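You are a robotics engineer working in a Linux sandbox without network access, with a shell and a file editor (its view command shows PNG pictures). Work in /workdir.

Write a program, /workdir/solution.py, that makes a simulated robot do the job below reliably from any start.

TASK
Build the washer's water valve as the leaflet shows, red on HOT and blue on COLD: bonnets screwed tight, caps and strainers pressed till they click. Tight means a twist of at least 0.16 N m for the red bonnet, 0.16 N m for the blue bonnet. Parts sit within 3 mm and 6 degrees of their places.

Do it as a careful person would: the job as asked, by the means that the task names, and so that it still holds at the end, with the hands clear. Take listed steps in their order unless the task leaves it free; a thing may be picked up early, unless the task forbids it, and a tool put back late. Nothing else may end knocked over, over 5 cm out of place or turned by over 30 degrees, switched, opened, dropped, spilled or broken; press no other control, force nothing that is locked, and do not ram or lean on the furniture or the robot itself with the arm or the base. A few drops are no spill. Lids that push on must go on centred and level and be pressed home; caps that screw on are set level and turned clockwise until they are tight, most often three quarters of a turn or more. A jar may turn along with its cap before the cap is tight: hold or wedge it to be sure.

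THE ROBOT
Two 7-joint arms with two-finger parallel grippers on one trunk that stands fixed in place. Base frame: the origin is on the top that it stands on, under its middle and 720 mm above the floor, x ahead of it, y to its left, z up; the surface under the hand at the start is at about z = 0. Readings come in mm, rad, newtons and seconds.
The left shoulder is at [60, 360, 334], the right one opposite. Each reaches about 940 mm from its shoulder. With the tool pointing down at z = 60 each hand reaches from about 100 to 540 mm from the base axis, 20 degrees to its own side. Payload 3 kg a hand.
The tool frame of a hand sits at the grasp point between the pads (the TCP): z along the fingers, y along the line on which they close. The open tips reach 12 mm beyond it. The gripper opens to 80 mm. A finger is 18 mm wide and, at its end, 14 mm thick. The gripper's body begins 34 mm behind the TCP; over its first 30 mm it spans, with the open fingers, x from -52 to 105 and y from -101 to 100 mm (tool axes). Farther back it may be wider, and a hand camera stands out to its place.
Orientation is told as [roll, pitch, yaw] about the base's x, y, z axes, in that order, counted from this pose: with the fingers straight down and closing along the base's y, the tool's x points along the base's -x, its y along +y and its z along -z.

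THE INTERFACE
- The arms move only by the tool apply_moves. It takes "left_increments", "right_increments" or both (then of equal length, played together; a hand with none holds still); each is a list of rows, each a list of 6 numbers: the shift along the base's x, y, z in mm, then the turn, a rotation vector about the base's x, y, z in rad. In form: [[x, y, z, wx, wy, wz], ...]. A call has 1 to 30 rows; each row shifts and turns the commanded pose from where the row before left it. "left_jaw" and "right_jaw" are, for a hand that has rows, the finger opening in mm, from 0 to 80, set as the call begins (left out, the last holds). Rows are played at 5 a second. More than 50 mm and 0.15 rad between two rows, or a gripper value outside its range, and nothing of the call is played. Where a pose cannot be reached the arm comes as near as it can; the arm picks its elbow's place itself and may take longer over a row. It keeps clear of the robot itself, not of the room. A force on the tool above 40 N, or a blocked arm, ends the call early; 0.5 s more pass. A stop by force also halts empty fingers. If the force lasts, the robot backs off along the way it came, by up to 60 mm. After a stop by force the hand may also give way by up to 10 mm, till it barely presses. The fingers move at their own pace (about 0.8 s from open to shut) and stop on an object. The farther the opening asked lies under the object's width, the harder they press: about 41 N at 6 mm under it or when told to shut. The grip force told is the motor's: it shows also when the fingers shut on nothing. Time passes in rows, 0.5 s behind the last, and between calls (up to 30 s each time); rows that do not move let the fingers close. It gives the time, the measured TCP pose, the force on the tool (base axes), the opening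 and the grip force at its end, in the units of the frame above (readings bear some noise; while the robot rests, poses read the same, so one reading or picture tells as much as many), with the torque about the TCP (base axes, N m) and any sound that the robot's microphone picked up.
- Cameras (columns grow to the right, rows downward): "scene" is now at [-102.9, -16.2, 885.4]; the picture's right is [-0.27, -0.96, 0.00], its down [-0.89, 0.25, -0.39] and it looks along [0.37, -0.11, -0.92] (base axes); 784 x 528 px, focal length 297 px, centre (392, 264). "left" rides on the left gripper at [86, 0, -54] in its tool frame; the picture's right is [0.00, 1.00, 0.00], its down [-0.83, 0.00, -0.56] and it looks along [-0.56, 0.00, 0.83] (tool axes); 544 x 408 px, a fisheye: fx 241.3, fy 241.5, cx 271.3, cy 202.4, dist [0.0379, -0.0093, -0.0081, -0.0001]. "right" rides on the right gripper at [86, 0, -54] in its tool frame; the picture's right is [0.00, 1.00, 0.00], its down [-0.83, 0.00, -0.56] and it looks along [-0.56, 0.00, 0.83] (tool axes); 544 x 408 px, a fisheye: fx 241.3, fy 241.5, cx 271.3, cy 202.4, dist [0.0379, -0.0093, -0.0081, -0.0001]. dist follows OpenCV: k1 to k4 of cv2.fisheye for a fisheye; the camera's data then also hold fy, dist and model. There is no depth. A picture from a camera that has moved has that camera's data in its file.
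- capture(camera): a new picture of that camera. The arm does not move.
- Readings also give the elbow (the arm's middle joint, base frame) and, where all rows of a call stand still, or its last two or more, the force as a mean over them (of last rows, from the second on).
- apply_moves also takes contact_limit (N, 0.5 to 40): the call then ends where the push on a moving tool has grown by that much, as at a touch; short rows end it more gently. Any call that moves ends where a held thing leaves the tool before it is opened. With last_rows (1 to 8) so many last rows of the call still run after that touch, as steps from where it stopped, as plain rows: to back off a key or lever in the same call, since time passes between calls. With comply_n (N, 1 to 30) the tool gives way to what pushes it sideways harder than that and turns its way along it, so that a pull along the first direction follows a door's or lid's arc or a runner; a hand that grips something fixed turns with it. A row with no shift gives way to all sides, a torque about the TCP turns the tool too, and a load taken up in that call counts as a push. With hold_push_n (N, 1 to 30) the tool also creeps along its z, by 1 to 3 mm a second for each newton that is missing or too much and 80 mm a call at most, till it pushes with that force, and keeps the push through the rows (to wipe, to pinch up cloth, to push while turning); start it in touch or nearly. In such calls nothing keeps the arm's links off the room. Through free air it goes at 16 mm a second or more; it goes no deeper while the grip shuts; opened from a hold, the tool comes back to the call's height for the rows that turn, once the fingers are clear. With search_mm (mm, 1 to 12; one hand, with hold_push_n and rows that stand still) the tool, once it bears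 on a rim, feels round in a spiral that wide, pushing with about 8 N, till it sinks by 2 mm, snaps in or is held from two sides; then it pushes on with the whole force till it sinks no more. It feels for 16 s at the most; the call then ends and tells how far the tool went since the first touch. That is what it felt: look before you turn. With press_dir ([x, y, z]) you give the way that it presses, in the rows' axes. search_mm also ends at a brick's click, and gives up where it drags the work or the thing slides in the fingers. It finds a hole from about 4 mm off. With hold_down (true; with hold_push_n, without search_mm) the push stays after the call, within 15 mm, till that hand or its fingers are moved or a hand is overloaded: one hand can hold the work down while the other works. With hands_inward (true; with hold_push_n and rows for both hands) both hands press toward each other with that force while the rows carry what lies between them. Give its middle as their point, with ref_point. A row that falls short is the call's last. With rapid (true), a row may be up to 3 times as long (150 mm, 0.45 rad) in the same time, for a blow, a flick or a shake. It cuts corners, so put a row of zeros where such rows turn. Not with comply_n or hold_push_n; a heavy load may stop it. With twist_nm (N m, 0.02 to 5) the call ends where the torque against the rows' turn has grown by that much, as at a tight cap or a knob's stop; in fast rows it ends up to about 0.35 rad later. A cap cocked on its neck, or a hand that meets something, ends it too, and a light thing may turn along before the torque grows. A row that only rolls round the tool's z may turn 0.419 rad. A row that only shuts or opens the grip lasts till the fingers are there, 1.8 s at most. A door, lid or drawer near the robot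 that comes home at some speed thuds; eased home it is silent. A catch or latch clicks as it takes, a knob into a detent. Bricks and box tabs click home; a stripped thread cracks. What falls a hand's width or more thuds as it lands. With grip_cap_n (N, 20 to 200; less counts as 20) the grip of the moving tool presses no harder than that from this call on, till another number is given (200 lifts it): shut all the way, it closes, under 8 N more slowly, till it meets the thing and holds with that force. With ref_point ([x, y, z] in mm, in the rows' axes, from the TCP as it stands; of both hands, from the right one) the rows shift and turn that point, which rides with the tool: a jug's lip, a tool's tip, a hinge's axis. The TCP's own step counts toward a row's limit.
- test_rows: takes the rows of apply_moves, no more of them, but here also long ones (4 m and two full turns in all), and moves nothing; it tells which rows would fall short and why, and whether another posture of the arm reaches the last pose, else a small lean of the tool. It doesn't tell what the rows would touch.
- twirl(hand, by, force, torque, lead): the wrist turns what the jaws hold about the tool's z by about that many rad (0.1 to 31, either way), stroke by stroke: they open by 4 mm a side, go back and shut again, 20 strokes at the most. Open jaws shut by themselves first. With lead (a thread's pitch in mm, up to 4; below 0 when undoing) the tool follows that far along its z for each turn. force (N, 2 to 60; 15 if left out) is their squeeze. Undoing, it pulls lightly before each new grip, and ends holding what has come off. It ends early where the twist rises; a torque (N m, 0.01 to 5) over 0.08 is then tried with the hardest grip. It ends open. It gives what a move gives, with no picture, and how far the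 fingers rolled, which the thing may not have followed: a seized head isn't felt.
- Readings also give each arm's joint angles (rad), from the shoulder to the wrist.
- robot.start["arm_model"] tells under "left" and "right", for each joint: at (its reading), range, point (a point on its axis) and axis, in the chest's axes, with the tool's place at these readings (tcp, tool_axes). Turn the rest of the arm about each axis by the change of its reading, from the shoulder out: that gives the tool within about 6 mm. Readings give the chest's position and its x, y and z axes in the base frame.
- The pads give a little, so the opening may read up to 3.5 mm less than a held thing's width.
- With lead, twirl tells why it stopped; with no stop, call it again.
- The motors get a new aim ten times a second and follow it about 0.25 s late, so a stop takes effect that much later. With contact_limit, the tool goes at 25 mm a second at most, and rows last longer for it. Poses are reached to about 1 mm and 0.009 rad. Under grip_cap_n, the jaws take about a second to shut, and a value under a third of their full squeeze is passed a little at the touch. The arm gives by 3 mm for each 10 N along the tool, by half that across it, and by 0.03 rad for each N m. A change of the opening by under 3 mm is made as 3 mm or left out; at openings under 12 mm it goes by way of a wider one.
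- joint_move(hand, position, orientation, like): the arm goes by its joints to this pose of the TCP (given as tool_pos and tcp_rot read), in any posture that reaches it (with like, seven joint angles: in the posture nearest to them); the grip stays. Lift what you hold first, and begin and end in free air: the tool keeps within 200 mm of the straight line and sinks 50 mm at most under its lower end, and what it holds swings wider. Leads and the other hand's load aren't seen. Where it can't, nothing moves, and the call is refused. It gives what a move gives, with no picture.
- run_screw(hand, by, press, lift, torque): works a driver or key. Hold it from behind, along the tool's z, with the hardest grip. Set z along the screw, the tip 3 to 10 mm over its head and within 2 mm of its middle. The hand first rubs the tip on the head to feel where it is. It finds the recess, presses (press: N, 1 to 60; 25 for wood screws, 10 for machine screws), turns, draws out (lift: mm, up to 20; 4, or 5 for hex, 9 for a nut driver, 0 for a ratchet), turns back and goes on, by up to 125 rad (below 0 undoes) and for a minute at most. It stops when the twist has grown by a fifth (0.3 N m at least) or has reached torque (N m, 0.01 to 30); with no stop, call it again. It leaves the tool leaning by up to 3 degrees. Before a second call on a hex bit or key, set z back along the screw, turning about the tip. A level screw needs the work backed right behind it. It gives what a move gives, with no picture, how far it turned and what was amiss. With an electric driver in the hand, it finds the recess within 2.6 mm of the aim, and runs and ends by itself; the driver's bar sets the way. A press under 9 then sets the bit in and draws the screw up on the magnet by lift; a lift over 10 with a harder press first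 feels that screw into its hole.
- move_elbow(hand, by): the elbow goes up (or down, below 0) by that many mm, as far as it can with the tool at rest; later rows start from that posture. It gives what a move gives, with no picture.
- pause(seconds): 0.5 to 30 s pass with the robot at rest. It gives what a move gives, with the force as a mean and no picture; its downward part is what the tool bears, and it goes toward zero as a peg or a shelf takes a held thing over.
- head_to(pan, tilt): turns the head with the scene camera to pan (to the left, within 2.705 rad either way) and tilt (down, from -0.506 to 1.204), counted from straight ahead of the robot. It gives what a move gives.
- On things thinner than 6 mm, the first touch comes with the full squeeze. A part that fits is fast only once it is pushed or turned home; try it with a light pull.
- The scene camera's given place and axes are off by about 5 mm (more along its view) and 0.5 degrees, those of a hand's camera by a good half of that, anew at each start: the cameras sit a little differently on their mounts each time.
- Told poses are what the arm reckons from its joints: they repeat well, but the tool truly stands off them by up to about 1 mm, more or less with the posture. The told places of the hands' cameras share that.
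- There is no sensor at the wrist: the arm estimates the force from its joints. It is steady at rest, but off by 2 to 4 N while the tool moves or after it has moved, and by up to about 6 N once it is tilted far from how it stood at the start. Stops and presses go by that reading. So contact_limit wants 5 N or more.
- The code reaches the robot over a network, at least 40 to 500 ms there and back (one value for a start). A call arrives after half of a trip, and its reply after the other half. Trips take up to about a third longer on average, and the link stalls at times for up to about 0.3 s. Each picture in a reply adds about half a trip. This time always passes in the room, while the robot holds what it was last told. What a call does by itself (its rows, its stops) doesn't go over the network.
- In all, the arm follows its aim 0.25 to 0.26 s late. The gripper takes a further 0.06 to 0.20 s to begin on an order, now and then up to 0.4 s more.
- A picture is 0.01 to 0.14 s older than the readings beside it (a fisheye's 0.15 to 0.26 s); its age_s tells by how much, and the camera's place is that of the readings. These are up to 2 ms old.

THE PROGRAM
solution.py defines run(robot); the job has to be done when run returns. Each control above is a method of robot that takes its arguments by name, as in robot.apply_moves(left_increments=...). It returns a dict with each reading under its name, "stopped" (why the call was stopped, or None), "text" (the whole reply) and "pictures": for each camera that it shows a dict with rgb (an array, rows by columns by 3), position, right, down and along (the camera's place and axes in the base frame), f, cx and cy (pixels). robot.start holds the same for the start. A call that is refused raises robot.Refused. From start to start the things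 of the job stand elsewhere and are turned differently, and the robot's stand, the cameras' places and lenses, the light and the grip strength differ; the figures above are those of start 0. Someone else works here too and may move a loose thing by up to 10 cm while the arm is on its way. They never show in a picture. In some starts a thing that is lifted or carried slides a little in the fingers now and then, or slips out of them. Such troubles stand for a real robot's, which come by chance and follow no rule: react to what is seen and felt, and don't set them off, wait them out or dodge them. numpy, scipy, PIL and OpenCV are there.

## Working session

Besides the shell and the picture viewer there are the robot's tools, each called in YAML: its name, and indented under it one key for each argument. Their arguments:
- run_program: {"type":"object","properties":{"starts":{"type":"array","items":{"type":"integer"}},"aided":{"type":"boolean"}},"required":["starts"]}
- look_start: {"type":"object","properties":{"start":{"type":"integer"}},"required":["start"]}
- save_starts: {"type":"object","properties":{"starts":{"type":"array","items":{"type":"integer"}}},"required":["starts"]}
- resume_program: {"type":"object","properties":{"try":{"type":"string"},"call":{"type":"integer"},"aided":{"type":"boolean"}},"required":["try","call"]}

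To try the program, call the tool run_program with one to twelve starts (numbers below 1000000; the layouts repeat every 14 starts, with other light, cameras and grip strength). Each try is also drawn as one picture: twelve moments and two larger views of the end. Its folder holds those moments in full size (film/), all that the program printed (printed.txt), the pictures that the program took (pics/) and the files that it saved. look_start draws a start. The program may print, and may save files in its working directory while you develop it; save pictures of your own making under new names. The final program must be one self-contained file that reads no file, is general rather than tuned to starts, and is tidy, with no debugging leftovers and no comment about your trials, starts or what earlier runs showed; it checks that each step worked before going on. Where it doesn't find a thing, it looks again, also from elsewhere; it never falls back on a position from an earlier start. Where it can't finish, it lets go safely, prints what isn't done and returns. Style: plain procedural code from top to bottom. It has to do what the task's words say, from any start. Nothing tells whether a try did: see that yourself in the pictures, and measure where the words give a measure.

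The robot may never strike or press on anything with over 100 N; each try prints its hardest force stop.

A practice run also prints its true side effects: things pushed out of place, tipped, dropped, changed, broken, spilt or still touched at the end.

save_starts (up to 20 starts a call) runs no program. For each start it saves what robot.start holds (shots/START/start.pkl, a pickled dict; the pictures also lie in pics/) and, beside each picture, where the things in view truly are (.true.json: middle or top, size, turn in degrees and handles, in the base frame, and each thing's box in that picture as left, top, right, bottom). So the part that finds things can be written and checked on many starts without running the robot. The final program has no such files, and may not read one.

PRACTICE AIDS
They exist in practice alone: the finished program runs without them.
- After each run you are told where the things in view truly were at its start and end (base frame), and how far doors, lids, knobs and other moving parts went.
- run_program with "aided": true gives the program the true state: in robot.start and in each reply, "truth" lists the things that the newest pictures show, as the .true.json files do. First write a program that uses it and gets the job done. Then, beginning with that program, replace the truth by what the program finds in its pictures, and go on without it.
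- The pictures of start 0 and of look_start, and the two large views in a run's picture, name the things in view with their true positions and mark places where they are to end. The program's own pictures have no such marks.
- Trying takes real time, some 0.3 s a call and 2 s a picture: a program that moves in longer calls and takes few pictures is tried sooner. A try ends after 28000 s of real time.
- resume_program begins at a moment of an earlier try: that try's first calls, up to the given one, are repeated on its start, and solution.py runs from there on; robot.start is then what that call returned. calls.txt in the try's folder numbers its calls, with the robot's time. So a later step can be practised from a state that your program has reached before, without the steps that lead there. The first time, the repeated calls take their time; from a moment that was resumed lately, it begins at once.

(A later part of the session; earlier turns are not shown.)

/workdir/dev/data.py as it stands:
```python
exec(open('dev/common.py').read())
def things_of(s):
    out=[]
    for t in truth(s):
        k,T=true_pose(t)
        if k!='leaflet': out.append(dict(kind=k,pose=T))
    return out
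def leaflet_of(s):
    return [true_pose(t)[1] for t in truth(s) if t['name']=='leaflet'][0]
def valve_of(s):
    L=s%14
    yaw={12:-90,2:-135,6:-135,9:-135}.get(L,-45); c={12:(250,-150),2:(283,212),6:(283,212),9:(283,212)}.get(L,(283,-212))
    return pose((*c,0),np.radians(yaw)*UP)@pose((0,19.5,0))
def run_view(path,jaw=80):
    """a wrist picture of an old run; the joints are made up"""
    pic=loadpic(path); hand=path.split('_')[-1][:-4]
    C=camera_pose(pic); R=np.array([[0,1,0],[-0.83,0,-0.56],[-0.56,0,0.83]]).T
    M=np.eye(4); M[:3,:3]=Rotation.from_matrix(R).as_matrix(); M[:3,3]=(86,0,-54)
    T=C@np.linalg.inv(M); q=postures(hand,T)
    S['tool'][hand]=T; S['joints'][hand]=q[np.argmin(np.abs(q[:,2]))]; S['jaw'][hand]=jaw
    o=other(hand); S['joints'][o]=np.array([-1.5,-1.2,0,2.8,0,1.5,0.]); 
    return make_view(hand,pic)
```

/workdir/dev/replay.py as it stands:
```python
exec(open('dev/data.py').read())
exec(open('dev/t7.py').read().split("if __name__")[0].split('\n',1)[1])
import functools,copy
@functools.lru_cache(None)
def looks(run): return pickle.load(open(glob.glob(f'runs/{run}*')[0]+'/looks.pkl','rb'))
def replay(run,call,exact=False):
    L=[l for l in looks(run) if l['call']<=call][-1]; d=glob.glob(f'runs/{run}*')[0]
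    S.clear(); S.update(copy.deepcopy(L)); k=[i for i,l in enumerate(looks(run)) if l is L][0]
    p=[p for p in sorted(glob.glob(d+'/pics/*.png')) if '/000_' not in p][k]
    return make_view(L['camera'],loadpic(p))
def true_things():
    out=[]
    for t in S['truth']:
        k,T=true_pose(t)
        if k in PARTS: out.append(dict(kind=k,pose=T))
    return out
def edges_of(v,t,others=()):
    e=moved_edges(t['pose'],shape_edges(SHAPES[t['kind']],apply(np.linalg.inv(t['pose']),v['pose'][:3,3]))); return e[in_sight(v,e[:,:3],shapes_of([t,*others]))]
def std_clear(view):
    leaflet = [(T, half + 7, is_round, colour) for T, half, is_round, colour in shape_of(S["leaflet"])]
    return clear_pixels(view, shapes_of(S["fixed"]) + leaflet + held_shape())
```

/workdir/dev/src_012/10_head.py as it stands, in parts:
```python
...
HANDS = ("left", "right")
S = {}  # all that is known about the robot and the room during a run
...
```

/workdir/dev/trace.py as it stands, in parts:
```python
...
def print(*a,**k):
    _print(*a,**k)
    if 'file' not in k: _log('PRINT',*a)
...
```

run_program:
  starts: [196,198,199,201,202,205,207,208]
  aided: true

```text
start 196: the program ran to its end; ended at 997 s after 451 calls; force stops 0; side effects: none; picture: runs/013_start196/film.png
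truly, at the start (base frame, mm): black diaphragm middle [291.0, 64.0, 9.0], turned 116.0 degrees; steel plunger middle [439.0, -285.0, 32.0], turned -71.0 degrees; solenoid coil middle [64.0, 111.0, 17.0], turned 143.0 degrees; black diaphragm middle [557.0, -402.0, 9.0], turned 101.0 degrees; steel plunger middle [457.0, -338.0, 32.0], turned -71.0 degrees; solenoid coil middle [500.0, -190.0, 17.0], turned 43.0 degrees; red bonnet middle [433.0, -474.0, 16.0], turned 176.0 degrees; red coil cap middle [-51.0, -156.0, 13.0], turned -168.0 degrees; inlet strainer middle [409.0, -188.0, 14.0], turned 11.0 degrees; blue bonnet middle [404.0, -53.0, 16.0], turned 71.0 degrees; blue coil cap middle [282.0, -372.0, 13.0], turned -149.0 degrees; inlet strainer middle [542.0, -455.0, 14.0], turned -135.0 degrees; leaflet middle [568.0, 10.0, 133.0], turned -49.0 degrees; plunger holder middle [448.0, -312.0, 11.0], turned -71.0 degrees
truly, at the end (base frame, mm): solenoid coil middle [326.0, -222.0, 75.0], turned -26.0 degrees; solenoid coil middle [272.0, -167.0, 75.0], turned -43.0 degrees; red bonnet middle [267.0, -171.0, 72.0], turned -71.0 degrees; red coil cap middle [267.0, -171.0, 106.0], turned -139.0 degrees; inlet strainer middle [228.0, -211.0, 42.0], turned 71.0 degrees; blue bonnet middle [324.0, -228.0, 72.0], turned 6.0 degrees; blue coil cap middle [324.0, -228.0, 106.0], turned -135.0 degrees; inlet strainer middle [284.0, -267.0, 42.0], turned -166.0 degrees; leaflet middle [568.0, 10.0, 133.0], turned -49.0 degrees
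the diaphragm slipped out of the fingers; trying again
no free way for the left arm; trying again
no free way for the left arm; trying again
The valve is built.

start 198: the program ran to its end; ended at 664 s after 289 calls; force stops 0; side effects: none; picture: runs/013_start198/film.png
truly, at the start (base frame, mm): black diaphragm middle [334.0, 119.0, 9.0], turned -174.0 degrees; solenoid coil middle [543.0, 276.0, 17.0], turned -162.0 degrees; black diaphragm middle [58.0, -131.0, 9.0], turned -154.0 degrees; solenoid coil middle [205.0, 384.0, 17.0], turned -105.0 degrees; red bonnet middle [260.0, -11.0, 16.0], turned 98.0 degrees; red coil cap middle [623.0, 438.0, 13.0], turned -123.0 degrees; inlet strainer middle [485.0, 402.0, 14.0], turned -129.0 degrees; blue bonnet middle [373.0, 351.0, 16.0], turned 176.0 degrees; blue coil cap middle [155.0, -58.0, 13.0], turned 15.0 degrees; inlet strainer middle [328.0, 18.0, 14.0], turned -25.0 degrees; leaflet middle [600.0, 59.0, 133.0], turned -140.0 degrees
truly, at the end (base frame, mm): steel plunger middle [324.0, 228.0, 87.0], turned -166.0 degrees; solenoid coil middle [543.0, 276.0, 17.0], turned -162.0 degrees; black diaphragm middle [268.0, 171.0, 52.0], turned 55.0 degrees; steel plunger middle [267.0, 171.0, 87.0], turned -150.0 degrees; solenoid coil middle [205.0, 384.0, 17.0], turned -105.0 degrees; red bonnet middle [324.0, 228.0, 72.0], turned 49.0 degrees; red coil cap middle [623.0, 438.0, 13.0], turned -123.0 degrees; blue bonnet middle [267.0, 171.0, 72.0], turned 115.0 degrees; blue coil cap middle [155.0, -58.0, 13.0], turned 15.0 degrees; inlet strainer middle [328.0, 18.0, 14.0], turned -25.0 degrees; plunger holder middle [133.0, 109.0, 11.0], turned -151.0 degrees
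the plunger slipped out of the fingers; trying again
the right arm does not take its planned way; trying again
the right arm does not take its planned way; trying again
the right arm does not take its planned way; trying again
the right arm does not take its planned way; trying again
the right arm does not take its planned way; trying again
the right arm does not take its planned way; trying again
the right arm does not take its planned way; trying again
Stopped: the coil could not be fitted.
Not done: coil on the red side, coil on the blue side, cap on the red side, cap on the blue side, strainer on the red side, strainer on the blue side

start 199: the program ran to its end; ended at 62 s after 102 calls; force stops 0; side effects: none; picture: runs/013_start199/film.png
truly, at the start (base frame, mm): black diaphragm middle [295.0, 10.0, 9.0], turned 167.0 degrees; steel plunger middle [462.0, -249.0, 32.0], turned -12.0 degrees; solenoid coil middle [183.0, 0.0, 17.0], turned 175.0 degrees; black diaphragm middle [350.0, -365.0, 9.0], turned -18.0 degrees; steel plunger middle [517.0, -260.0, 32.0], turned -12.0 degrees; solenoid coil middle [635.0, -428.0, 17.0], turned 180.0 degrees; red bonnet middle [530.0, -519.0, 16.0], turned -38.0 degrees; red coil cap middle [155.0, -138.0, 13.0], turned -91.0 degrees; inlet strainer middle [141.0, -265.0, 14.0], turned 69.0 degrees; blue bonnet middle [44.0, -162.0, 16.0], turned -149.0 degrees; blue coil cap middle [269.0, -553.0, 13.0], turned 74.0 degrees; inlet strainer middle [422.0, -311.0, 14.0], turned -113.0 degrees; leaflet middle [603.0, -57.0, 133.0], turned -32.0 degrees; plunger holder middle [489.0, -255.0, 11.0], turned -12.0 degrees
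truly, at the end (base frame, mm): black diaphragm middle [295.0, 10.0, 9.0], turned 167.0 degrees; steel plunger middle [462.0, -249.0, 32.0], turned -12.0 degrees; solenoid coil middle [183.0, 0.0, 17.0], turned 175.0 degrees; black diaphragm middle [350.0, -365.0, 9.0], turned -18.0 degrees; steel plunger middle [517.0, -260.0, 32.0], turned -12.0 degrees; solenoid coil middle [635.0, -428.0, 17.0], turned 180.0 degrees; red bonnet middle [530.0, -519.0, 16.0], turned -38.0 degrees; red coil cap middle [155.0, -138.0, 13.0], turned -91.0 degrees; inlet strainer middle [141.0, -265.0, 14.0], turned 69.0 degrees; blue bonnet middle [44.0, -162.0, 16.0], turned -149.0 degrees; blue coil cap middle [269.0, -553.0, 13.0], turned 74.0 degrees; inlet strainer middle [422.0, -311.0, 14.0], turned -113.0 degrees; plunger holder middle [489.0, -255.0, 11.0], turned -12.0 degrees; leaflet middle [603.0, -57.0, 133.0], turned -32.0 degrees
Stopped: the right arm does not take its planned way.
Not done: diaphragm on the red side, diaphragm on the blue side, bonnet on the red side, bonnet on the blue side, plunger on the red side, plunger on the blue side, coil on the red side, coil on the blue side, cap on the red side, cap on the blue side, strainer on the red side, strainer on the blue side

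start 201: the program ran to its end; ended at 1012 s after 403 calls; force stops 0; side effects: none; picture: runs/013_start201/film.png
truly, at the start (base frame, mm): black diaphragm middle [169.0, 48.0, 9.0], turned -45.0 degrees; steel plunger middle [409.0, -302.0, 32.0], turned -39.0 degrees; solenoid coil middle [247.0, -38.0, 17.0], turned 111.0 degrees; black diaphragm middle [665.0, -274.0, 9.0], turned 87.0 degrees; steel plunger middle [452.0, -338.0, 32.0], turned -39.0 degrees; solenoid coil middle [421.0, -178.0, 17.0], turned 107.0 degrees; red bonnet middle [432.0, -497.0, 16.0], turned -67.0 degrees; red coil cap middle [333.0, -114.0, 13.0], turned -164.0 degrees; inlet strainer middle [95.0, -45.0, 14.0], turned 121.0 degrees; blue bonnet middle [238.0, 100.0, 16.0], turned 33.0 degrees; blue coil cap middle [373.0, -363.0, 13.0], turned -84.0 degrees; inlet strainer middle [514.0, -326.0, 14.0], turned 44.0 degrees; leaflet middle [558.0, 2.0, 133.0], turned -29.0 degrees; plunger holder middle [430.0, -320.0, 11.0], turned -39.0 degrees
truly, at the end (base frame, mm): solenoid coil middle [328.0, -223.0, 75.0], turned -47.0 degrees; solenoid coil middle [272.0, -167.0, 75.0], turned -45.0 degrees; red bonnet middle [267.0, -171.0, 72.0], turned -44.0 degrees; red coil cap middle [267.0, -171.0, 106.0], turned -180.0 degrees; inlet strainer middle [284.0, -267.0, 42.0], turned 47.0 degrees; blue bonnet middle [324.0, -228.0, 72.0], turned -71.0 degrees; blue coil cap middle [324.0, -228.0, 106.0], turned -85.0 degrees; inlet strainer middle [228.0, -211.0, 42.0], turned -4.0 degrees
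The valve is built.

start 202: the program ran to its end; ended at 232 s after 118 calls; force stops 0; side effects: none; picture: runs/013_start202/film.png
truly, at the start (base frame, mm): black diaphragm middle [451.0, 266.0, 9.0], turned -8.0 degrees; steel plunger middle [146.0, 74.0, 32.0], turned -162.0 degrees; solenoid coil middle [516.0, 402.0, 17.0], turned -87.0 degrees; black diaphragm middle [395.0, 98.0, 9.0], turned 113.0 degrees; solenoid coil middle [374.0, 340.0, 17.0], turned 98.0 degrees; red bonnet middle [73.0, 218.0, 16.0], turned 76.0 degrees; red coil cap middle [390.0, 418.0, 13.0], turned 3.0 degrees; inlet strainer middle [218.0, 262.0, 14.0], turned 173.0 degrees; blue bonnet middle [634.0, 345.0, 16.0], turned -19.0 degrees; blue coil cap middle [-93.0, 175.0, 13.0], turned 71.0 degrees; inlet strainer middle [50.0, -75.0, 14.0], turned -106.0 degrees; leaflet middle [568.0, -8.0, 133.0], turned -144.0 degrees
truly, at the end (base frame, mm): black diaphragm middle [268.0, 172.0, 52.0], turned 6.0 degrees; steel plunger middle [146.0, 74.0, 32.0], turned -162.0 degrees; solenoid coil middle [516.0, 402.0, 17.0], turned -87.0 degrees; black diaphragm middle [324.0, 227.0, 52.0], turned 127.0 degrees; steel plunger middle [93.0, 58.0, 32.0], turned -162.0 degrees; solenoid coil middle [374.0, 340.0, 17.0], turned 98.0 degrees; red bonnet middle [73.0, 218.0, 16.0], turned 76.0 degrees; red coil cap middle [390.0, 418.0, 13.0], turned 3.0 degrees; inlet strainer middle [218.0, 262.0, 14.0], turned 173.0 degrees; blue bonnet middle [634.0, 345.0, 16.0], turned -19.0 degrees; blue coil cap middle [-93.0, 175.0, 13.0], turned 71.0 degrees; inlet strainer middle [50.0, -75.0, 14.0], turned -106.0 degrees; plunger holder middle [119.0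, 66.0, 11.0], turned -162.0 degrees
the fingers shut beside the diaphragm; trying again
the right arm does not take its planned way; trying again
the right arm does not take its planned way; trying again
the right arm does not take its planned way; trying again
the right arm does not take its planned way; trying again
the right arm does not take its planned way; trying again
the right arm does not take its planned way; trying again
the right arm does not take its planned way; trying again
Stopped: the red bonnet could not be fitted.
Not done: bonnet on the red side, bonnet on the blue side, plunger on the red side, plunger on the blue side, coil on the red side, coil on the blue side, cap on the red side, cap on the blue side, strainer on the red side, strainer on the blue side

start 205: the program ran to its end; ended at 751 s after 318 calls; force stops 0; side effects: none; picture: runs/013_start205/film.png
truly, at the start (base frame, mm): black diaphragm middle [605.0, 310.0, 9.0], turned -116.0 degrees; steel plunger middle [246.0, 9.0, 32.0], turned -149.0 degrees; solenoid coil middle [207.0, 286.0, 17.0], turned -61.0 degrees; black diaphragm middle [28.0, -114.0, 9.0], turned 79.0 degrees; steel plunger middle [199.0, -20.0, 32.0], turned -149.0 degrees; solenoid coil middle [426.0, 286.0, 17.0], turned 118.0 degrees; red bonnet middle [351.0, 80.0, 16.0], turned 171.0 degrees; red coil cap middle [379.0, 353.0, 13.0], turned -146.0 degrees; inlet strainer middle [353.0, 440.0, 14.0], turned -152.0 degrees; blue bonnet middle [501.0, 252.0, 16.0], turned 89.0 degrees; blue coil cap middle [415.0, 159.0, 13.0], turned 154.0 degrees; inlet strainer middle [338.0, -99.0, 14.0], turned 175.0 degrees; leaflet middle [572.0, 41.0, 133.0], turned -143.0 degrees
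truly, at the end (base frame, mm): steel plunger middle [323.0, 227.0, 87.0], turned -151.0 degrees; solenoid coil middle [207.0, 286.0, 17.0], turned -61.0 degrees; black diaphragm middle [267.0, 171.0, 52.0], turned 20.0 degrees; steel plunger middle [267.0, 172.0, 87.0], turned -150.0 degrees; solenoid coil middle [426.0, 286.0, 17.0], turned 118.0 degrees; red bonnet middle [324.0, 228.0, 72.0], turned -10.0 degrees; blue bonnet middle [267.0, 171.0, 72.0], turned 49.0 degrees; blue coil cap middle [415.0, 159.0, 13.0], turned 154.0 degrees; inlet strainer middle [338.0, -99.0, 14.0], turned 175.0 degrees; plunger holder middle [222.0, -6.0, 11.0], turned -149.0 degrees; leaflet middle [572.0, 41.0, 133.0], turned -143.0 degrees
the fingers met something on the way to the coil; trying again
the fingers met something on the way to the coil; trying again
the fingers met something on the way to the coil; trying again
the fingers met something on the way to the coil; trying again
the fingers met something on the way to the coil; trying again
the fingers met something on the way to the coil; trying again
the fingers met something on the way to the coil; trying again
Stopped: the coil could not be fitted.
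Not done: coil on the red side, coil on the blue side, cap on the red side, cap on the blue side, strainer on the red side, strainer on the blue side

start 207: the program ran to its end; ended at 754 s after 322 calls; force stops 0; side effects: none; picture: runs/013_start207/film.png
truly, at the start (base frame, mm): black diaphragm middle [258.0, 45.0, 9.0], turned -151.0 degrees; steel plunger middle [420.0, -151.0, 32.0], turned -67.0 degrees; solenoid coil middle [348.0, -353.0, 17.0], turned 20.0 degrees; black diaphragm middle [560.0, -262.0, 9.0], turned 152.0 degrees; steel plunger middle [443.0, -202.0, 32.0], turned -67.0 degrees; solenoid coil middle [88.0, -234.0, 17.0], turned 11.0 degrees; red bonnet middle [442.0, -508.0, 16.0], turned -100.0 degrees; red coil cap middle [363.0, -99.0, 13.0], turned 20.0 degrees; inlet strainer middle [106.0, 0.0, 14.0], turned -130.0 degrees; blue bonnet middle [27.0, 153.0, 16.0], turned -44.0 degrees; inlet strainer middle [440.0, -357.0, 14.0], turned -111.0 degrees; leaflet middle [553.0, 9.0, 133.0], turned -51.0 degrees; plunger holder middle [431.0, -177.0, 11.0], turned -67.0 degrees
truly, at the end (base frame, mm): solenoid coil middle [271.0, -167.0, 75.0], turned -40.0 degrees; solenoid coil middle [88.0, -234.0, 17.0], turned 11.0 degrees; red bonnet middle [267.0, -171.0, 72.0], turned -56.0 degrees; red coil cap middle [363.0, -99.0, 13.0], turned 20.0 degrees; inlet strainer middle [106.0, 0.0, 14.0], turned -130.0 degrees; blue bonnet middle [324.0, -228.0, 72.0], turned -87.0 degrees; blue coil cap middle [147.0, -437.0, 13.0], turned 136.0 degrees; inlet strainer middle [440.0, -357.0, 14.0], turned -111.0 degrees; plunger holder middle [431.0, -177.0, 11.0], turned -67.0 degrees
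the fingers met something on the way to the coil; trying again
the fingers met something on the way to the coil; trying again
the fingers met something on the way to the coil; trying again
the fingers met something on the way to the coil; trying again
the fingers met something on the way to the coil; trying again
the fingers met something on the way to the coil; trying again
the fingers met something on the way to the coil; trying again
Stopped: the coil could not be fitted.
Not done: coil on the blue side, cap on the red side, cap on the blue side, strainer on the red side, strainer on the blue side

start 208: the program ran to its end; ended at 1905 s after 736 calls; force stops 0; side effects: none; picture: runs/013_start208/film.png
truly, at the start (base frame, mm): black diaphragm middle [395.0, 37.0, 9.0], turned -114.0 degrees; steel plunger middle [233.0, -312.0, 32.0], turned -77.0 degrees; solenoid coil middle [157.0, -9.0, 17.0], turned -21.0 degrees; black diaphragm middle [452.0, -470.0, 9.0], turned 64.0 degrees; steel plunger middle [246.0, -366.0, 32.0], turned -77.0 degrees; solenoid coil middle [405.0, -397.0, 17.0], turned 3.0 degrees; red bonnet middle [247.0, -512.0, 16.0], turned -123.0 degrees; red coil cap middle [351.0, -199.0, 13.0], turned 110.0 degrees; inlet strainer middle [367.0, 198.0, 14.0], turned -136.0 degrees; blue bonnet middle [177.0, 145.0, 16.0], turned -66.0 degrees; blue coil cap middle [129.0, -226.0, 13.0], turned 161.0 degrees; inlet strainer middle [99.0, -157.0, 14.0], turned -60.0 degrees; leaflet middle [561.0, -112.0, 133.0], turned -96.0 degrees; plunger holder middle [240.0, -339.0, 11.0], turned -77.0 degrees
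truly, at the end (base frame, mm): steel plunger middle [347.0, -89.0, 26.0], turned 69.0 degrees; solenoid coil middle [157.0, -9.0, 17.0], turned -21.0 degrees; steel plunger middle [252.0, 7.0, 26.0], turned -178.0 degrees; solenoid coil middle [405.0, -397.0, 17.0], turned 3.0 degrees; red bonnet middle [268.0, -110.0, 72.0], turned -29.0 degrees; red coil cap middle [351.0, -199.0, 13.0], turned 110.0 degrees; inlet strainer middle [367.0, 198.0, 14.0], turned -136.0 degrees; blue bonnet middle [268.0, -190.0, 72.0], turned 44.0 degrees; blue coil cap middle [129.0, -226.0, 13.0], turned 161.0 degrees; inlet strainer middle [99.0, -157.0, 14.0], turned -60.0 degrees; leaflet middle [561.0, -112.0, 133.0], turned -96.0 degrees; plunger holder middle [240.0, -339.0, 11.0], turned -77.0 degrees
the plunger does not come to hand; trying again
the plunger does not come to hand; trying again
the plunger does not come to hand; trying again
```

```bash
cd /workdir; grep -A75 "install coil red" runs/013_start196/log.txt | cut -c1-215
```

```text
[266  647s] install coil red
[266  647s]   pick coil left [ 505.6 -194.4   32. ] lean -0.00 tilt 0.00
[269  651s]     fit coil moved [-0.7 -0.7  0. ] [-0.   0.   1.4] share 0.77 true-est [-0.7 -0.4 -0. ] tilt 0 yaw 43.0 est yaw 42 tilt 0
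[269  651s]     fit coil moved [-0.6  0.   0. ] [-0.   0.   1.7] share 0.78 true-est [-0.7 -0.4 -0. ] tilt 0 yaw 43.0 est yaw 42 tilt 0
[269  651s]   NOT AS PLANNED w 79.9
[269  651s]   pick coil left [ 505.1 -194.4   32. ] lean -0.00 tilt 0.00
[272  656s]     fit coil moved [-1.2  0.2  0. ] [-0.   0.  -1.3] share 0.63 true-est [-0.7 -0.4 -0. ] tilt 0 yaw 43.0 est yaw -166 tilt 0
[272  656s]     fit coil moved [0.1 0.  0. ] [-0.  0.  2.] share 0.85 true-est [-0.7 -0.4 -0. ] tilt 0 yaw 43.0 est yaw 41 tilt 0
[276  664s]   picked w 35.7
[276  664s]   fit_part coil red 0
[279  668s]     fit coil moved [-1.3  0.   0.1] [ 0.  -2.8 -0. ] share 0.48 true-est [ 0.6 -0.3  0.3] tilt 0 yaw -43.0 est yaw -45 tilt 3
[279  668s]     valve [-0.2 -0.1 -0.2] [ 0.  -0.  -0.1] 0.91
[281  672s]     lower [-0.7 -0.4 42.4]
[282  676s]      apply_moves {'hold_push_n': 8, 'search_mm': 4} [ 267.5 -171.7   90.1] F [0.2, 0.1, 0.8] w 35.7 stopped in row 5 (left hand): it sank and bears again, or is held from two sides {"left joints allow a 
[283  678s]     lower [-0.  -0.6  0.2]
[288  683s]     fit coil moved [ 0.2 -0.3  0.2] [-0.4  0.2  2. ] share 0.75 true-est [-0.7 -0.4 -0.2] tilt 0 yaw -43.0 est yaw -43 tilt 0
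[288  683s] install coil blue
[288  683s]   pick coil left [ 71.1 114.7  32. ] lean -0.00 tilt 0.00
[293  693s]     fit coil moved [-1.   0.2 -0. ] [-0.   0.   4.3] share 0.72 true-est [-0.3 -0.5  0. ] tilt 0 yaw 143.0 est yaw 125 tilt 0
[293  693s]     fit coil moved [ 0.2  0.5 -0. ] [-0.   0.   0.5] share 0.72 true-est [-0.3 -0.5  0. ] tilt 0 yaw 143.0 est yaw 125 tilt 0
[297  702s]   picked w 35.7
[297  702s]   fit_part coil blue 0
[304  712s]     fit coil moved [-2.6 -0.3 -0.6] [ 0.1 -2.8  0.1] share 0.77 true-est [-1.  -0.5 -0.7] tilt 0 yaw -27.0 est yaw -45 tilt 3
[304  712s]     valve [-0.  -0.   0.1] [0.  0.  0.1] 0.91
[306  720s]     lower [-0.3 -0.2  0.6]
[311  726s]     fit coil moved [0.1 0.1 0.3] [ 0.3 -0.1 -5.1] share 0.85 true-est [-1.5 -0.1 -0.3] tilt 0 yaw -26.0 est yaw -50 tilt 0
[311  726s] install red cap red
[311  726s]   pick red cap left [ -49.8 -154.7   23.9] lean 0.25 tilt 0.00
[319  751s]     fit red cap moved [0.7 0.3 0.1] [0. 0. 0.] share 0.93 true-est [-1.9  1.  -0.1] tilt 0 yaw -168.0 est yaw 0 tilt 0
[319  751s]     fit red cap moved [ 0.7 -0.1  0.1] [0. 0. 0.] share 0.92 true-est [-1.9  1.  -0.1] tilt 0 yaw -168.0 est yaw 0 tilt 0
[323  759s]   picked w 25.2
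[323  759s]   put left 0.00
[323  759s] PRINT no free way for the left arm; trying again
[323  759s] RECOVER
[323  759s]   fit_part red cap red 1
[323  759s] PRINT no free way for the left arm; trying again
[323  759s] RECOVER
[323  759s]   fit_part red cap red 2
[325  793s] REFUSED joint_move it found no way there; nothing moved
[332  806s]     fit red cap moved [ 0.6  0.3 -0.5] [-0.   0.8 -0. ] share 0.78 true-est [-1.  -0.4  0.2] tilt 0 yaw -138.0 est yaw 30 tilt 1
[332  806s]     valve [-0.1 -0.2 -0.2] [ 0.1 -0.  -0. ] 0.83
[334  809s]     lower [-0.  -0.   7.8]
[335  811s]      apply_moves {'hold_push_n': 8, 'search_mm': 4} [ 268.9 -171.4  116.2] F [-0.5, 1.6, 0.0] w 25.2 stopped in row 5 (left hand): it sank and bears again, or is held from two sides {"left joints allow a
[336  812s]     lower [0.9 0.3 0.2]
[341  818s]     fit red cap moved [-0.7 -0.1  2.9] [ 0. -0.  0.] share 0.98 true-est [-0.5 -0.4 -2.9] tilt 0 yaw -139.0 est yaw -45 tilt 0
[341  818s] install blue cap blue
[341  818s]   pick blue cap left [ 281.  -372.5   23.9] lean 0.25 tilt 0.00
[347  830s]     fit blue cap moved [-0.4  0.3  0. ] [-0.  0.  0.] share 0.85 true-est [-0.6 -1.4 -0. ] tilt 0 yaw -149.0 est yaw 0 tilt 0
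[347  830s]     fit blue cap moved [0.2 0.2 0. ] [-0.  0. -0.] share 0.86 true-est [-0.7 -1.3 -0. ] tilt 0 yaw -149.0 est yaw -0 tilt 0
[351  838s]   picked w 25.2
[351  838s]   put left 0.00
[354  841s]     fit blue cap moved [ 0.8 -0.7 -1.1] [0.1 1.  0. ] share 0.83 true-est [-0.8 -0.5 -1.2] tilt 0 yaw -134.0 est yaw 15 tilt 1
[356  845s]     lower [-0.2 -0.5  1. ]
[361  852s]   was put [ 348.4 -355.1   99.7] cpu 3s
[361  852s]   pick blue cap left [ 349.5 -355.8   22. ] lean -0.00 tilt 0.00
[364  856s]     fit blue cap moved [0.3 0.1 0.1] [-0. -0. -0.] share 0.89 true-est [-1.1 -1.2 -0.1] tilt 0 yaw -134.0 est yaw -0 tilt 0
[364  856s]     fit blue cap moved [ 0.4 -1.6  0.1] [-0. -0. -0.] share 0.87 true-est [-1.  -1.2 -0.1] tilt 0 yaw -134.0 est yaw -0 tilt 0
[368  864s]   picked w 24.8
[368  864s]   fit_part blue cap blue 0
[372  869s]     fit blue cap moved [-0.4 -0.8  0.1] [ 0.1 -0.2  0. ] share 0.94 true-est [-0.2 -0.8  0.2] tilt 1 yaw -135.0 est yaw -0 tilt 0
[372  869s]     valve [ 0.1  0.2 -0.2] [ 0.1 -0.1  0. ] 0.86
[374  873s]     lower [-0.2  0.2  1.3]
[375  875s]      apply_moves {'hold_push_n': 12} [ 324.  -227.9  115.1] F [-2.1, 7.9, 12.2] w 24.8 None {"left joints allow a turn about the tool's z of": [1.047, -5.585], 'heard': 'snap'}
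[380  881s]     fit blue cap moved [ 0.5 -0.   1.5] [-0.1  0.1 -0. ] share 0.80 true-est [-0.9  0.1 -1.5] tilt 0 yaw -135.0 est yaw -45 tilt 0
[380  881s] install strainer red
[380  881s]   pick strainer left [ 408.6 -188.2   28.5] lean -0.00 tilt 0.00
[384  885s]     fit strainer moved [ 0.2 -0.5  0. ] [0. 0. 0.] share 0.82 true-est [-0.1 -0.6 -0. ] tilt 0 yaw 11.0 est yaw 0 tilt 0
[384  885s]     fit strainer moved [-0.3 -0.5  0. ] [0. 0. 0.] share 0.84 true-est [-0.  -0.6 -0. ] tilt 0 yaw 11.0 est yaw 0 tilt 0
[388  894s]   picked w 8.8
[388  894s]   fit_part strainer red 0
[393  900s]     fit strainer moved [-0.1  0.1 -0. ] [ 0.  -0.2 -0. ] share 0.93 true-est [ 0.7  0.7 -0. ] tilt 0 yaw 71.0 est yaw 60 tilt 0
[393  900s]     valve [-0.1 -0.1  0.2] [-0. -0.  0.] 0.86
[395  903s]     lower [-0.7 -0.7  1.1]
[396  906s]      apply_moves {'hold_push_n': 12} [ 227.7 -211.5   57.5] F [-1.9, 4.6, 12.8] w 8.8 None {"left joints allow a turn about the tool's z of": [2.967, -3.84]}
[397  908s]      apply_moves {'hold_push_n': 18} [ 227.1 -211.2   56.5] F [-4.0, 7.7, 17.7] w 8.8 None {"left joints allow a turn about the tool's z of": [2.967, -3.84], 'heard': 'snap'}
[402  915s]     fit strainer moved [ 0.2 -0.1  1. ] [-0.1 -0.  -0. ] share 0.68 true-est [-0.5 -0.3 -1. ] tilt 0 yaw 71.0 est yaw -45 tilt 0
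```

```bash
cd /workdir && head -12 runs/013_start199/log.txt | cut -c1-200; tail -12 runs/013_start199/calls.txt | cut -c1-330;  echo; grep -B4 -m1 "does not take" runs/013_start198/log.txt | cut -c1-200; grep -B4 -m1 "does not take" runs/013_start202/log.txt | cut -c1-200; echo; grep -B7 -m1 "met something" runs/013_start205/log.txt | cut -c1-250;  grep -B7 -m1 "met something" runs/013_start207/log.txt | cut -c1-250; grep -B7 -m1 "shut beside" runs/013_start202/log.txt | cut -c1-250
```

```text
[ 16   30s] REFUSED joint_move it found no way there; nothing moved
[ 17   31s] REFUSED joint_move it found no way there; nothing moved
[ 18   33s] REFUSED joint_move it found no way there; nothing moved
[ 18   33s] REFUSED joint_move it found no way there; nothing moved
[ 19   35s] REFUSED joint_move it found no way there; nothing moved
[ 19   35s] REFUSED joint_move it found no way there; nothing moved
[ 19   35s] REFUSED joint_move it found no way there; nothing moved
[ 20   36s] REFUSED joint_move it found no way there; nothing moved
[ 20   36s] REFUSED joint_move it found no way there; nothing moved
[ 21   37s] REFUSED joint_move it found no way there; nothing moved
[ 21   37s] REFUSED joint_move it found no way there; nothing moved
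[ 22   38s] REFUSED joint_move it found no way there; nothing moved
34 50.8 s apply_moves
35 51.9 s apply_moves
36 52.9 s apply_moves
37 54.0 s apply_moves
38 55.0 s apply_moves
39 56.0 s apply_moves
40 57.1 s apply_moves
41 58.1 s apply_moves
42 59.1 s apply_moves
43 60.1 s apply_moves
44 61.2 s apply_moves
45 62.2 s apply_moves

[222  602s] REFUSED joint_move it found no way there; nothing moved
[223  606s] REFUSED joint_move it found no way there; nothing moved
[224  607s] REFUSED joint_move it found no way there; nothing moved
[225  608s] REFUSED joint_move it found no way there; nothing moved
[226  609s] PRINT the right arm does not take its planned way; trying again
[ 81  181s]   pick red bonnet right [ 76.6 229.3  16.4] lean -0.25 tilt 1.87
[ 81  181s] REFUSED joint_move it found no way there; nothing moved
[ 82  185s] REFUSED joint_move it found no way there; nothing moved
[ 83  186s] REFUSED joint_move it found no way there; nothing moved
[ 84  188s] PRINT the right arm does not take its planned way; trying again

[251  650s]     valve [ 0.2 -0.4 -0.3] [-0.1  0.  -0. ] 0.89
[253  656s]     lower [0.1 0.3 1.4]
[258  661s]     fit plunger moved [-0.   0.   0.4] [-0.1 -0.  -0. ] share 0.69 true-est [ 0.9  0.6 -0.4] tilt 0 yaw -150.0 est yaw -135 tilt 0
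[258  661s] install coil red
[258  661s]   pick coil right [200.3 282.9  33.9] lean 0.25 tilt 0.00
[261  665s]     fit coil moved [ 0.3 -0.1 -0. ] [-0.  -0.  -0.8] share 0.79 true-est [0.5 0.6 0. ] tilt 0 yaw -61.0 est yaw -61 tilt 0
[261  665s]     fit coil moved [ 0.5  0.8 -0. ] [-0.  -0.  -1.3] share 0.76 true-est [0.5 0.6 0. ] tilt 0 yaw -61.0 est yaw -61 tilt 0
[263  668s] PRINT the fingers met something on the way to the coil; trying again
[245  651s]      apply_moves {'hold_push_n': 8, 'search_mm': 4} [ 267.4 -171.5   90.1] F [-1.1, 0.6, 1.0] w 35.7 stopped in row 5 (left hand): it sank and bears again, or is held from two sides {"left joints allow a turn about the tool's z of": [2.61
[246  652s]     lower [ 1.2  0.8 -0.2]
[251  659s]     fit coil moved [-0.  -0.3  1.5] [-0.4  0.7  4. ] share 0.69 true-est [ 0.6 -1.  -1.5] tilt 0 yaw -40.0 est yaw -41 tilt 1
[251  659s] install coil blue
[251  659s]   pick coil left [  90.2 -236.6   33.9] lean -0.25 tilt 0.00
[254  663s]     fit coil moved [ 0.2 -0.2 -0.1] [-0.   0.  -0.1] share 0.61 true-est [ 0.7 -0.1  0.1] tilt 0 yaw 11.0 est yaw 135 tilt 0
[254  663s]     fit coil moved [-0.   0.  -0.1] [-0.   0.  -0.4] share 0.60 true-est [ 0.5 -0.3  0.1] tilt 0 yaw 11.0 est yaw 7 tilt 0
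[256  666s] PRINT the fingers met something on the way to the coil; trying again
[ 45  116s]     valve [-0.3 -0.1 -0.1] [-0. -0.  0.] 0.91
[ 47  120s]     lower [ 0.3 -0.4  0.8]
[ 52  127s]     fit diaphragm moved [-0.2  0.3  0.3] [-0.3 -0.  -0. ] share 0.65 true-est [-0.9 -0.7 -0.3] tilt 0 yaw 127.0 est yaw -135 tilt 0
[ 52  127s] install diaphragm blue
[ 52  127s]   pick diaphragm right [453.  266.1  20.5] lean -0.00 tilt 0.00
[ 55  130s]     fit diaphragm moved [-0.1  0.   0.1] [ 0. -0.  0.] share 0.82 true-est [-1.   0.5 -0.1] tilt 0 yaw -8.0 est yaw 0 tilt 0
[ 55  130s]     fit diaphragm moved [0.3 0.2 0.1] [ 0. -0. -0.] share 0.82 true-est [-1.   0.5 -0.1] tilt 0 yaw -8.0 est yaw -0 tilt 0
[ 58  141s] PRINT the fingers shut beside the diaphragm; trying again
```

```bash
cd /workdir && cat > dev/t18.py <<'E'
exec(open('dev/replay.py').read())
for run,call in (('013_start199',15),('013_start198',221),('013_start202',81),('013_start196',323)):
    L=[l for l in looks(run) if l['call']<=call][-1]; S.clear(); S.update(copy.deepcopy(L))
    print(run,L['call'],S['working'],{h:S['joints'][h] for h in HANDS},{h:S['tool'][h][:3,3] for h in HANDS},S.get('rest'))
E
python3 dev/t18.py; head -20 runs/013_start199/calls.txt | tr '\n' ';'; grep -v REFUSED runs/013_start198/log.txt | tail -32 | cut -c1-150 | head -14; grep -c REFUSED runs/013*/log.txt; grep -v "fit \|REFUSED" runs/013_start208/log.txt | grep -A32 "install plunger red" | cut -c1-150
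```

```text
013_start199 15 right {'left': array([ 0.26, -0.9 , -0.01,  2.8 , -0.01,  1.24, -0.79]), 'right': array([-0.46, -0.36,  1.2 ,  2.86,  0.47,  0.73, -0.52])} {'left': array([332.8, 290.7, 341.9]), 'right': array([ 308. , -194.8,  119.6])} {'left': array([ 0.25, -0.9 ,  0.  ,  2.8 ,  0.  ,  1.24, -0.8 ]), 'right': array([-1.71, -0.3 ,  0.  ,  2.6 ,  0.  ,  0.84, -0.8 ])}
013_start198 215 right {'left': array([-1.64, -0.3 , -0.04,  2.6 , -0.02,  0.84, -0.78]), 'right': array([ 0.47,  0.39,  0.75,  2.13, -0.38,  0.75, -0.11])} {'left': array([ 11.2, 772.3, 259.1]), 'right': array([267.6, 171.1, 171.4])} {'left': array([-1.69, -0.3 ,  0.  ,  2.6 ,  0.  ,  0.84, -0.8 ]), 'right': array([ 0.27, -0.9 ,  0.  ,  2.8 ,  0.  ,  1.24, -0.8 ])}
013_start202 81 right {'left': array([-1.62, -0.3 , -0.06,  2.6 , -0.02,  0.84, -0.78]), 'right': array([ 1.1 ,  0.44,  0.09,  2.15, -0.09,  0.56, -1.09])} {'left': array([ 14.9, 772.2, 259. ]), 'right': array([267.4, 171.3,  95.9])} {'left': array([-1.68, -0.3 ,  0.  ,  2.6 ,  0.  ,  0.84, -0.8 ]), 'right': array([ 0.28, -0.9 ,  0.  ,  2.8 ,  0.  ,  1.24, -0.8 ])}
013_start196 319 left {'left': array([-0.19, -1.23,  1.75,  2.08,  1.39,  1.5 ,  0.14]), 'right': array([-1.62, -0.3 , -0.07,  2.6 , -0.03,  0.84, -0.78])} {'left': array([ -50.3, -154.9,   99.7]), 'right': array([  13.7, -772.6,  259.2])} {'left': array([ 0.27, -0.9 ,  0.  ,  2.8 ,  0.  ,  1.24, -0.8 ]), 'right': array([-1.68, -0.3 ,  0.  ,  2.6 ,  0.  ,  0.84, -0.8 ])}
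1 4.2 s apply_moves;2 5.2 s apply_moves;3 7.9 s joint_move;4 10.9 s joint_move;5 13.0 s joint_move;6 14.8 s joint_move;7 15.9 s pause;8 16.0 s capture;9 20.8 s joint_move;10 22.6 s joint_move;11 23.7 s pause;12 23.8 s capture;13 25.9 s joint_move;14 27.1 s pause;15 27.2 s capture;16 29.6 s joint_move;17 31.4 s joint_move;18 32.9 s joint_move;19 34.8 s apply_moves;20 35.9 s apply_moves;[205  574s]   pick plunger right [108.6  95.7  59. ] lean 0.00 tilt 0.00
[208  578s]     fit plunger moved [-0.2 -0.1 -0. ] [ 0.  0. -0.] share 0.74 true-est [0.4 0.2 0. ] tilt 0 yaw -151.0 est yaw 29 tilt 0
[212  586s]   picked w 8.6
[212  586s]   fit_part plunger blue 0
[215  589s]     fit plunger moved [-0.6 -0.2 -0.9] [-0.1 -0.5 -0. ] share 0.85 true-est [ 0.1 -0.5 -0.3] tilt 0 yaw -150.0 est yaw 30 tilt 1
[215  589s]     valve [-0.3  0.  -0.2] [-0.  -0.  -0.1] 0.92
[217  595s]     lower [-0.2 -0.1  1.6]
[222  602s]     fit plunger moved [ 0.2 -0.2 -0. ] [0.4 0.4 0. ] share 0.60 true-est [ 0.2 -0.1  0. ] tilt 0 yaw -150.0 est yaw -135 tilt 1
[222  602s] install coil red
[222  602s]   pick coil right [198.2 385.5  34.7] lean -0.45 tilt 0.00
[226  609s] PRINT the right arm does not take its planned way; trying again
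[226  609s] RECOVER
[230  613s]   pick coil right [199.8 385.2  34.7] lean -0.45 tilt 0.00
[232  619s] PRINT the right arm does not take its planned way; trying again
runs/013_start196/log.txt:3
runs/013_start198/log.txt:28
runs/013_start199/log.txt:57
runs/013_start201/log.txt:0
runs/013_start202/log.txt:9
runs/013_start205/log.txt:1
runs/013_start207/log.txt:0
runs/013_start208/log.txt:0
[187  568s] install plunger red
[187  568s]   pick plunger left [ 233.6 -310.7   60.9] lean -0.25 tilt 0.00
[194  582s]   picked w 8.7
[194  582s]   put left 0.00
[199  590s]     lower [-0.3 -0.4  0.7]
[204  598s]   was put [ 346.9 -283.8  130.8] cpu 3s
[204  598s]   pick plunger left [ 346.9 -283.6   53. ] lean -0.00 tilt 0.00
[207  602s]   NOT AS PLANNED w 79.5
[207  602s]   pick plunger left [ 246.6 -364.9   60.8] lean -0.25 tilt 0.00
[214  618s]   picked w 8.4
[214  618s]   put left 0.00
[219  627s]     lower [ 1.6 -4.  13.4]
[224  634s]   was put [ 348.7 -287.3  130.9] cpu 5s
[224  634s]   pick plunger right [ 341.2 -272.1   17.5] lean 0.70 tilt 1.57
[231  655s]   NOT AS PLANNED w 79.8
[231  655s]   pick plunger left [ 326.3 -239.9   14.5] lean -0.00 tilt 1.57
[238  672s]   NOT AS PLANNED w 79.5
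[238  672s]   pick plunger left [ 347.4 -302.8   14.5] lean -0.00 tilt 1.57
[241  678s]   NOT AS PLANNED w 79.5
[241  678s]   pick plunger right [ 339.9 -272.1   17.5] lean 0.70 tilt 1.57
[252  714s]   picked w 8.4
[252  714s]   put right 0.07
[258  734s]     lower [-0.2 -0.1 -0.8]
[263  741s]   was put [353.5 -80.8 120.5] cpu 9s
[263  741s]   pick plunger left [348.5 -90.5  53. ] lean -0.00 tilt 0.00
[270  759s]   NOT AS PLANNED w 79.5
[270  759s]   pick plunger right [ 340.7 -337.1   17.1] lean -0.40 tilt 1.57
[276  781s]   NOT AS PLANNED w 80.1
[276  781s]   pick plunger left [ 346.7 -295.7   14.5] lean -0.00 tilt 1.57
[288  812s]   picked w 8.4
[288  812s]   put left 1.57
[293  823s]     lower [ 0.2 -0.4  1.6]
[298  830s]   was put [ 329.1 -279.2   90.8] cpu 5s
```

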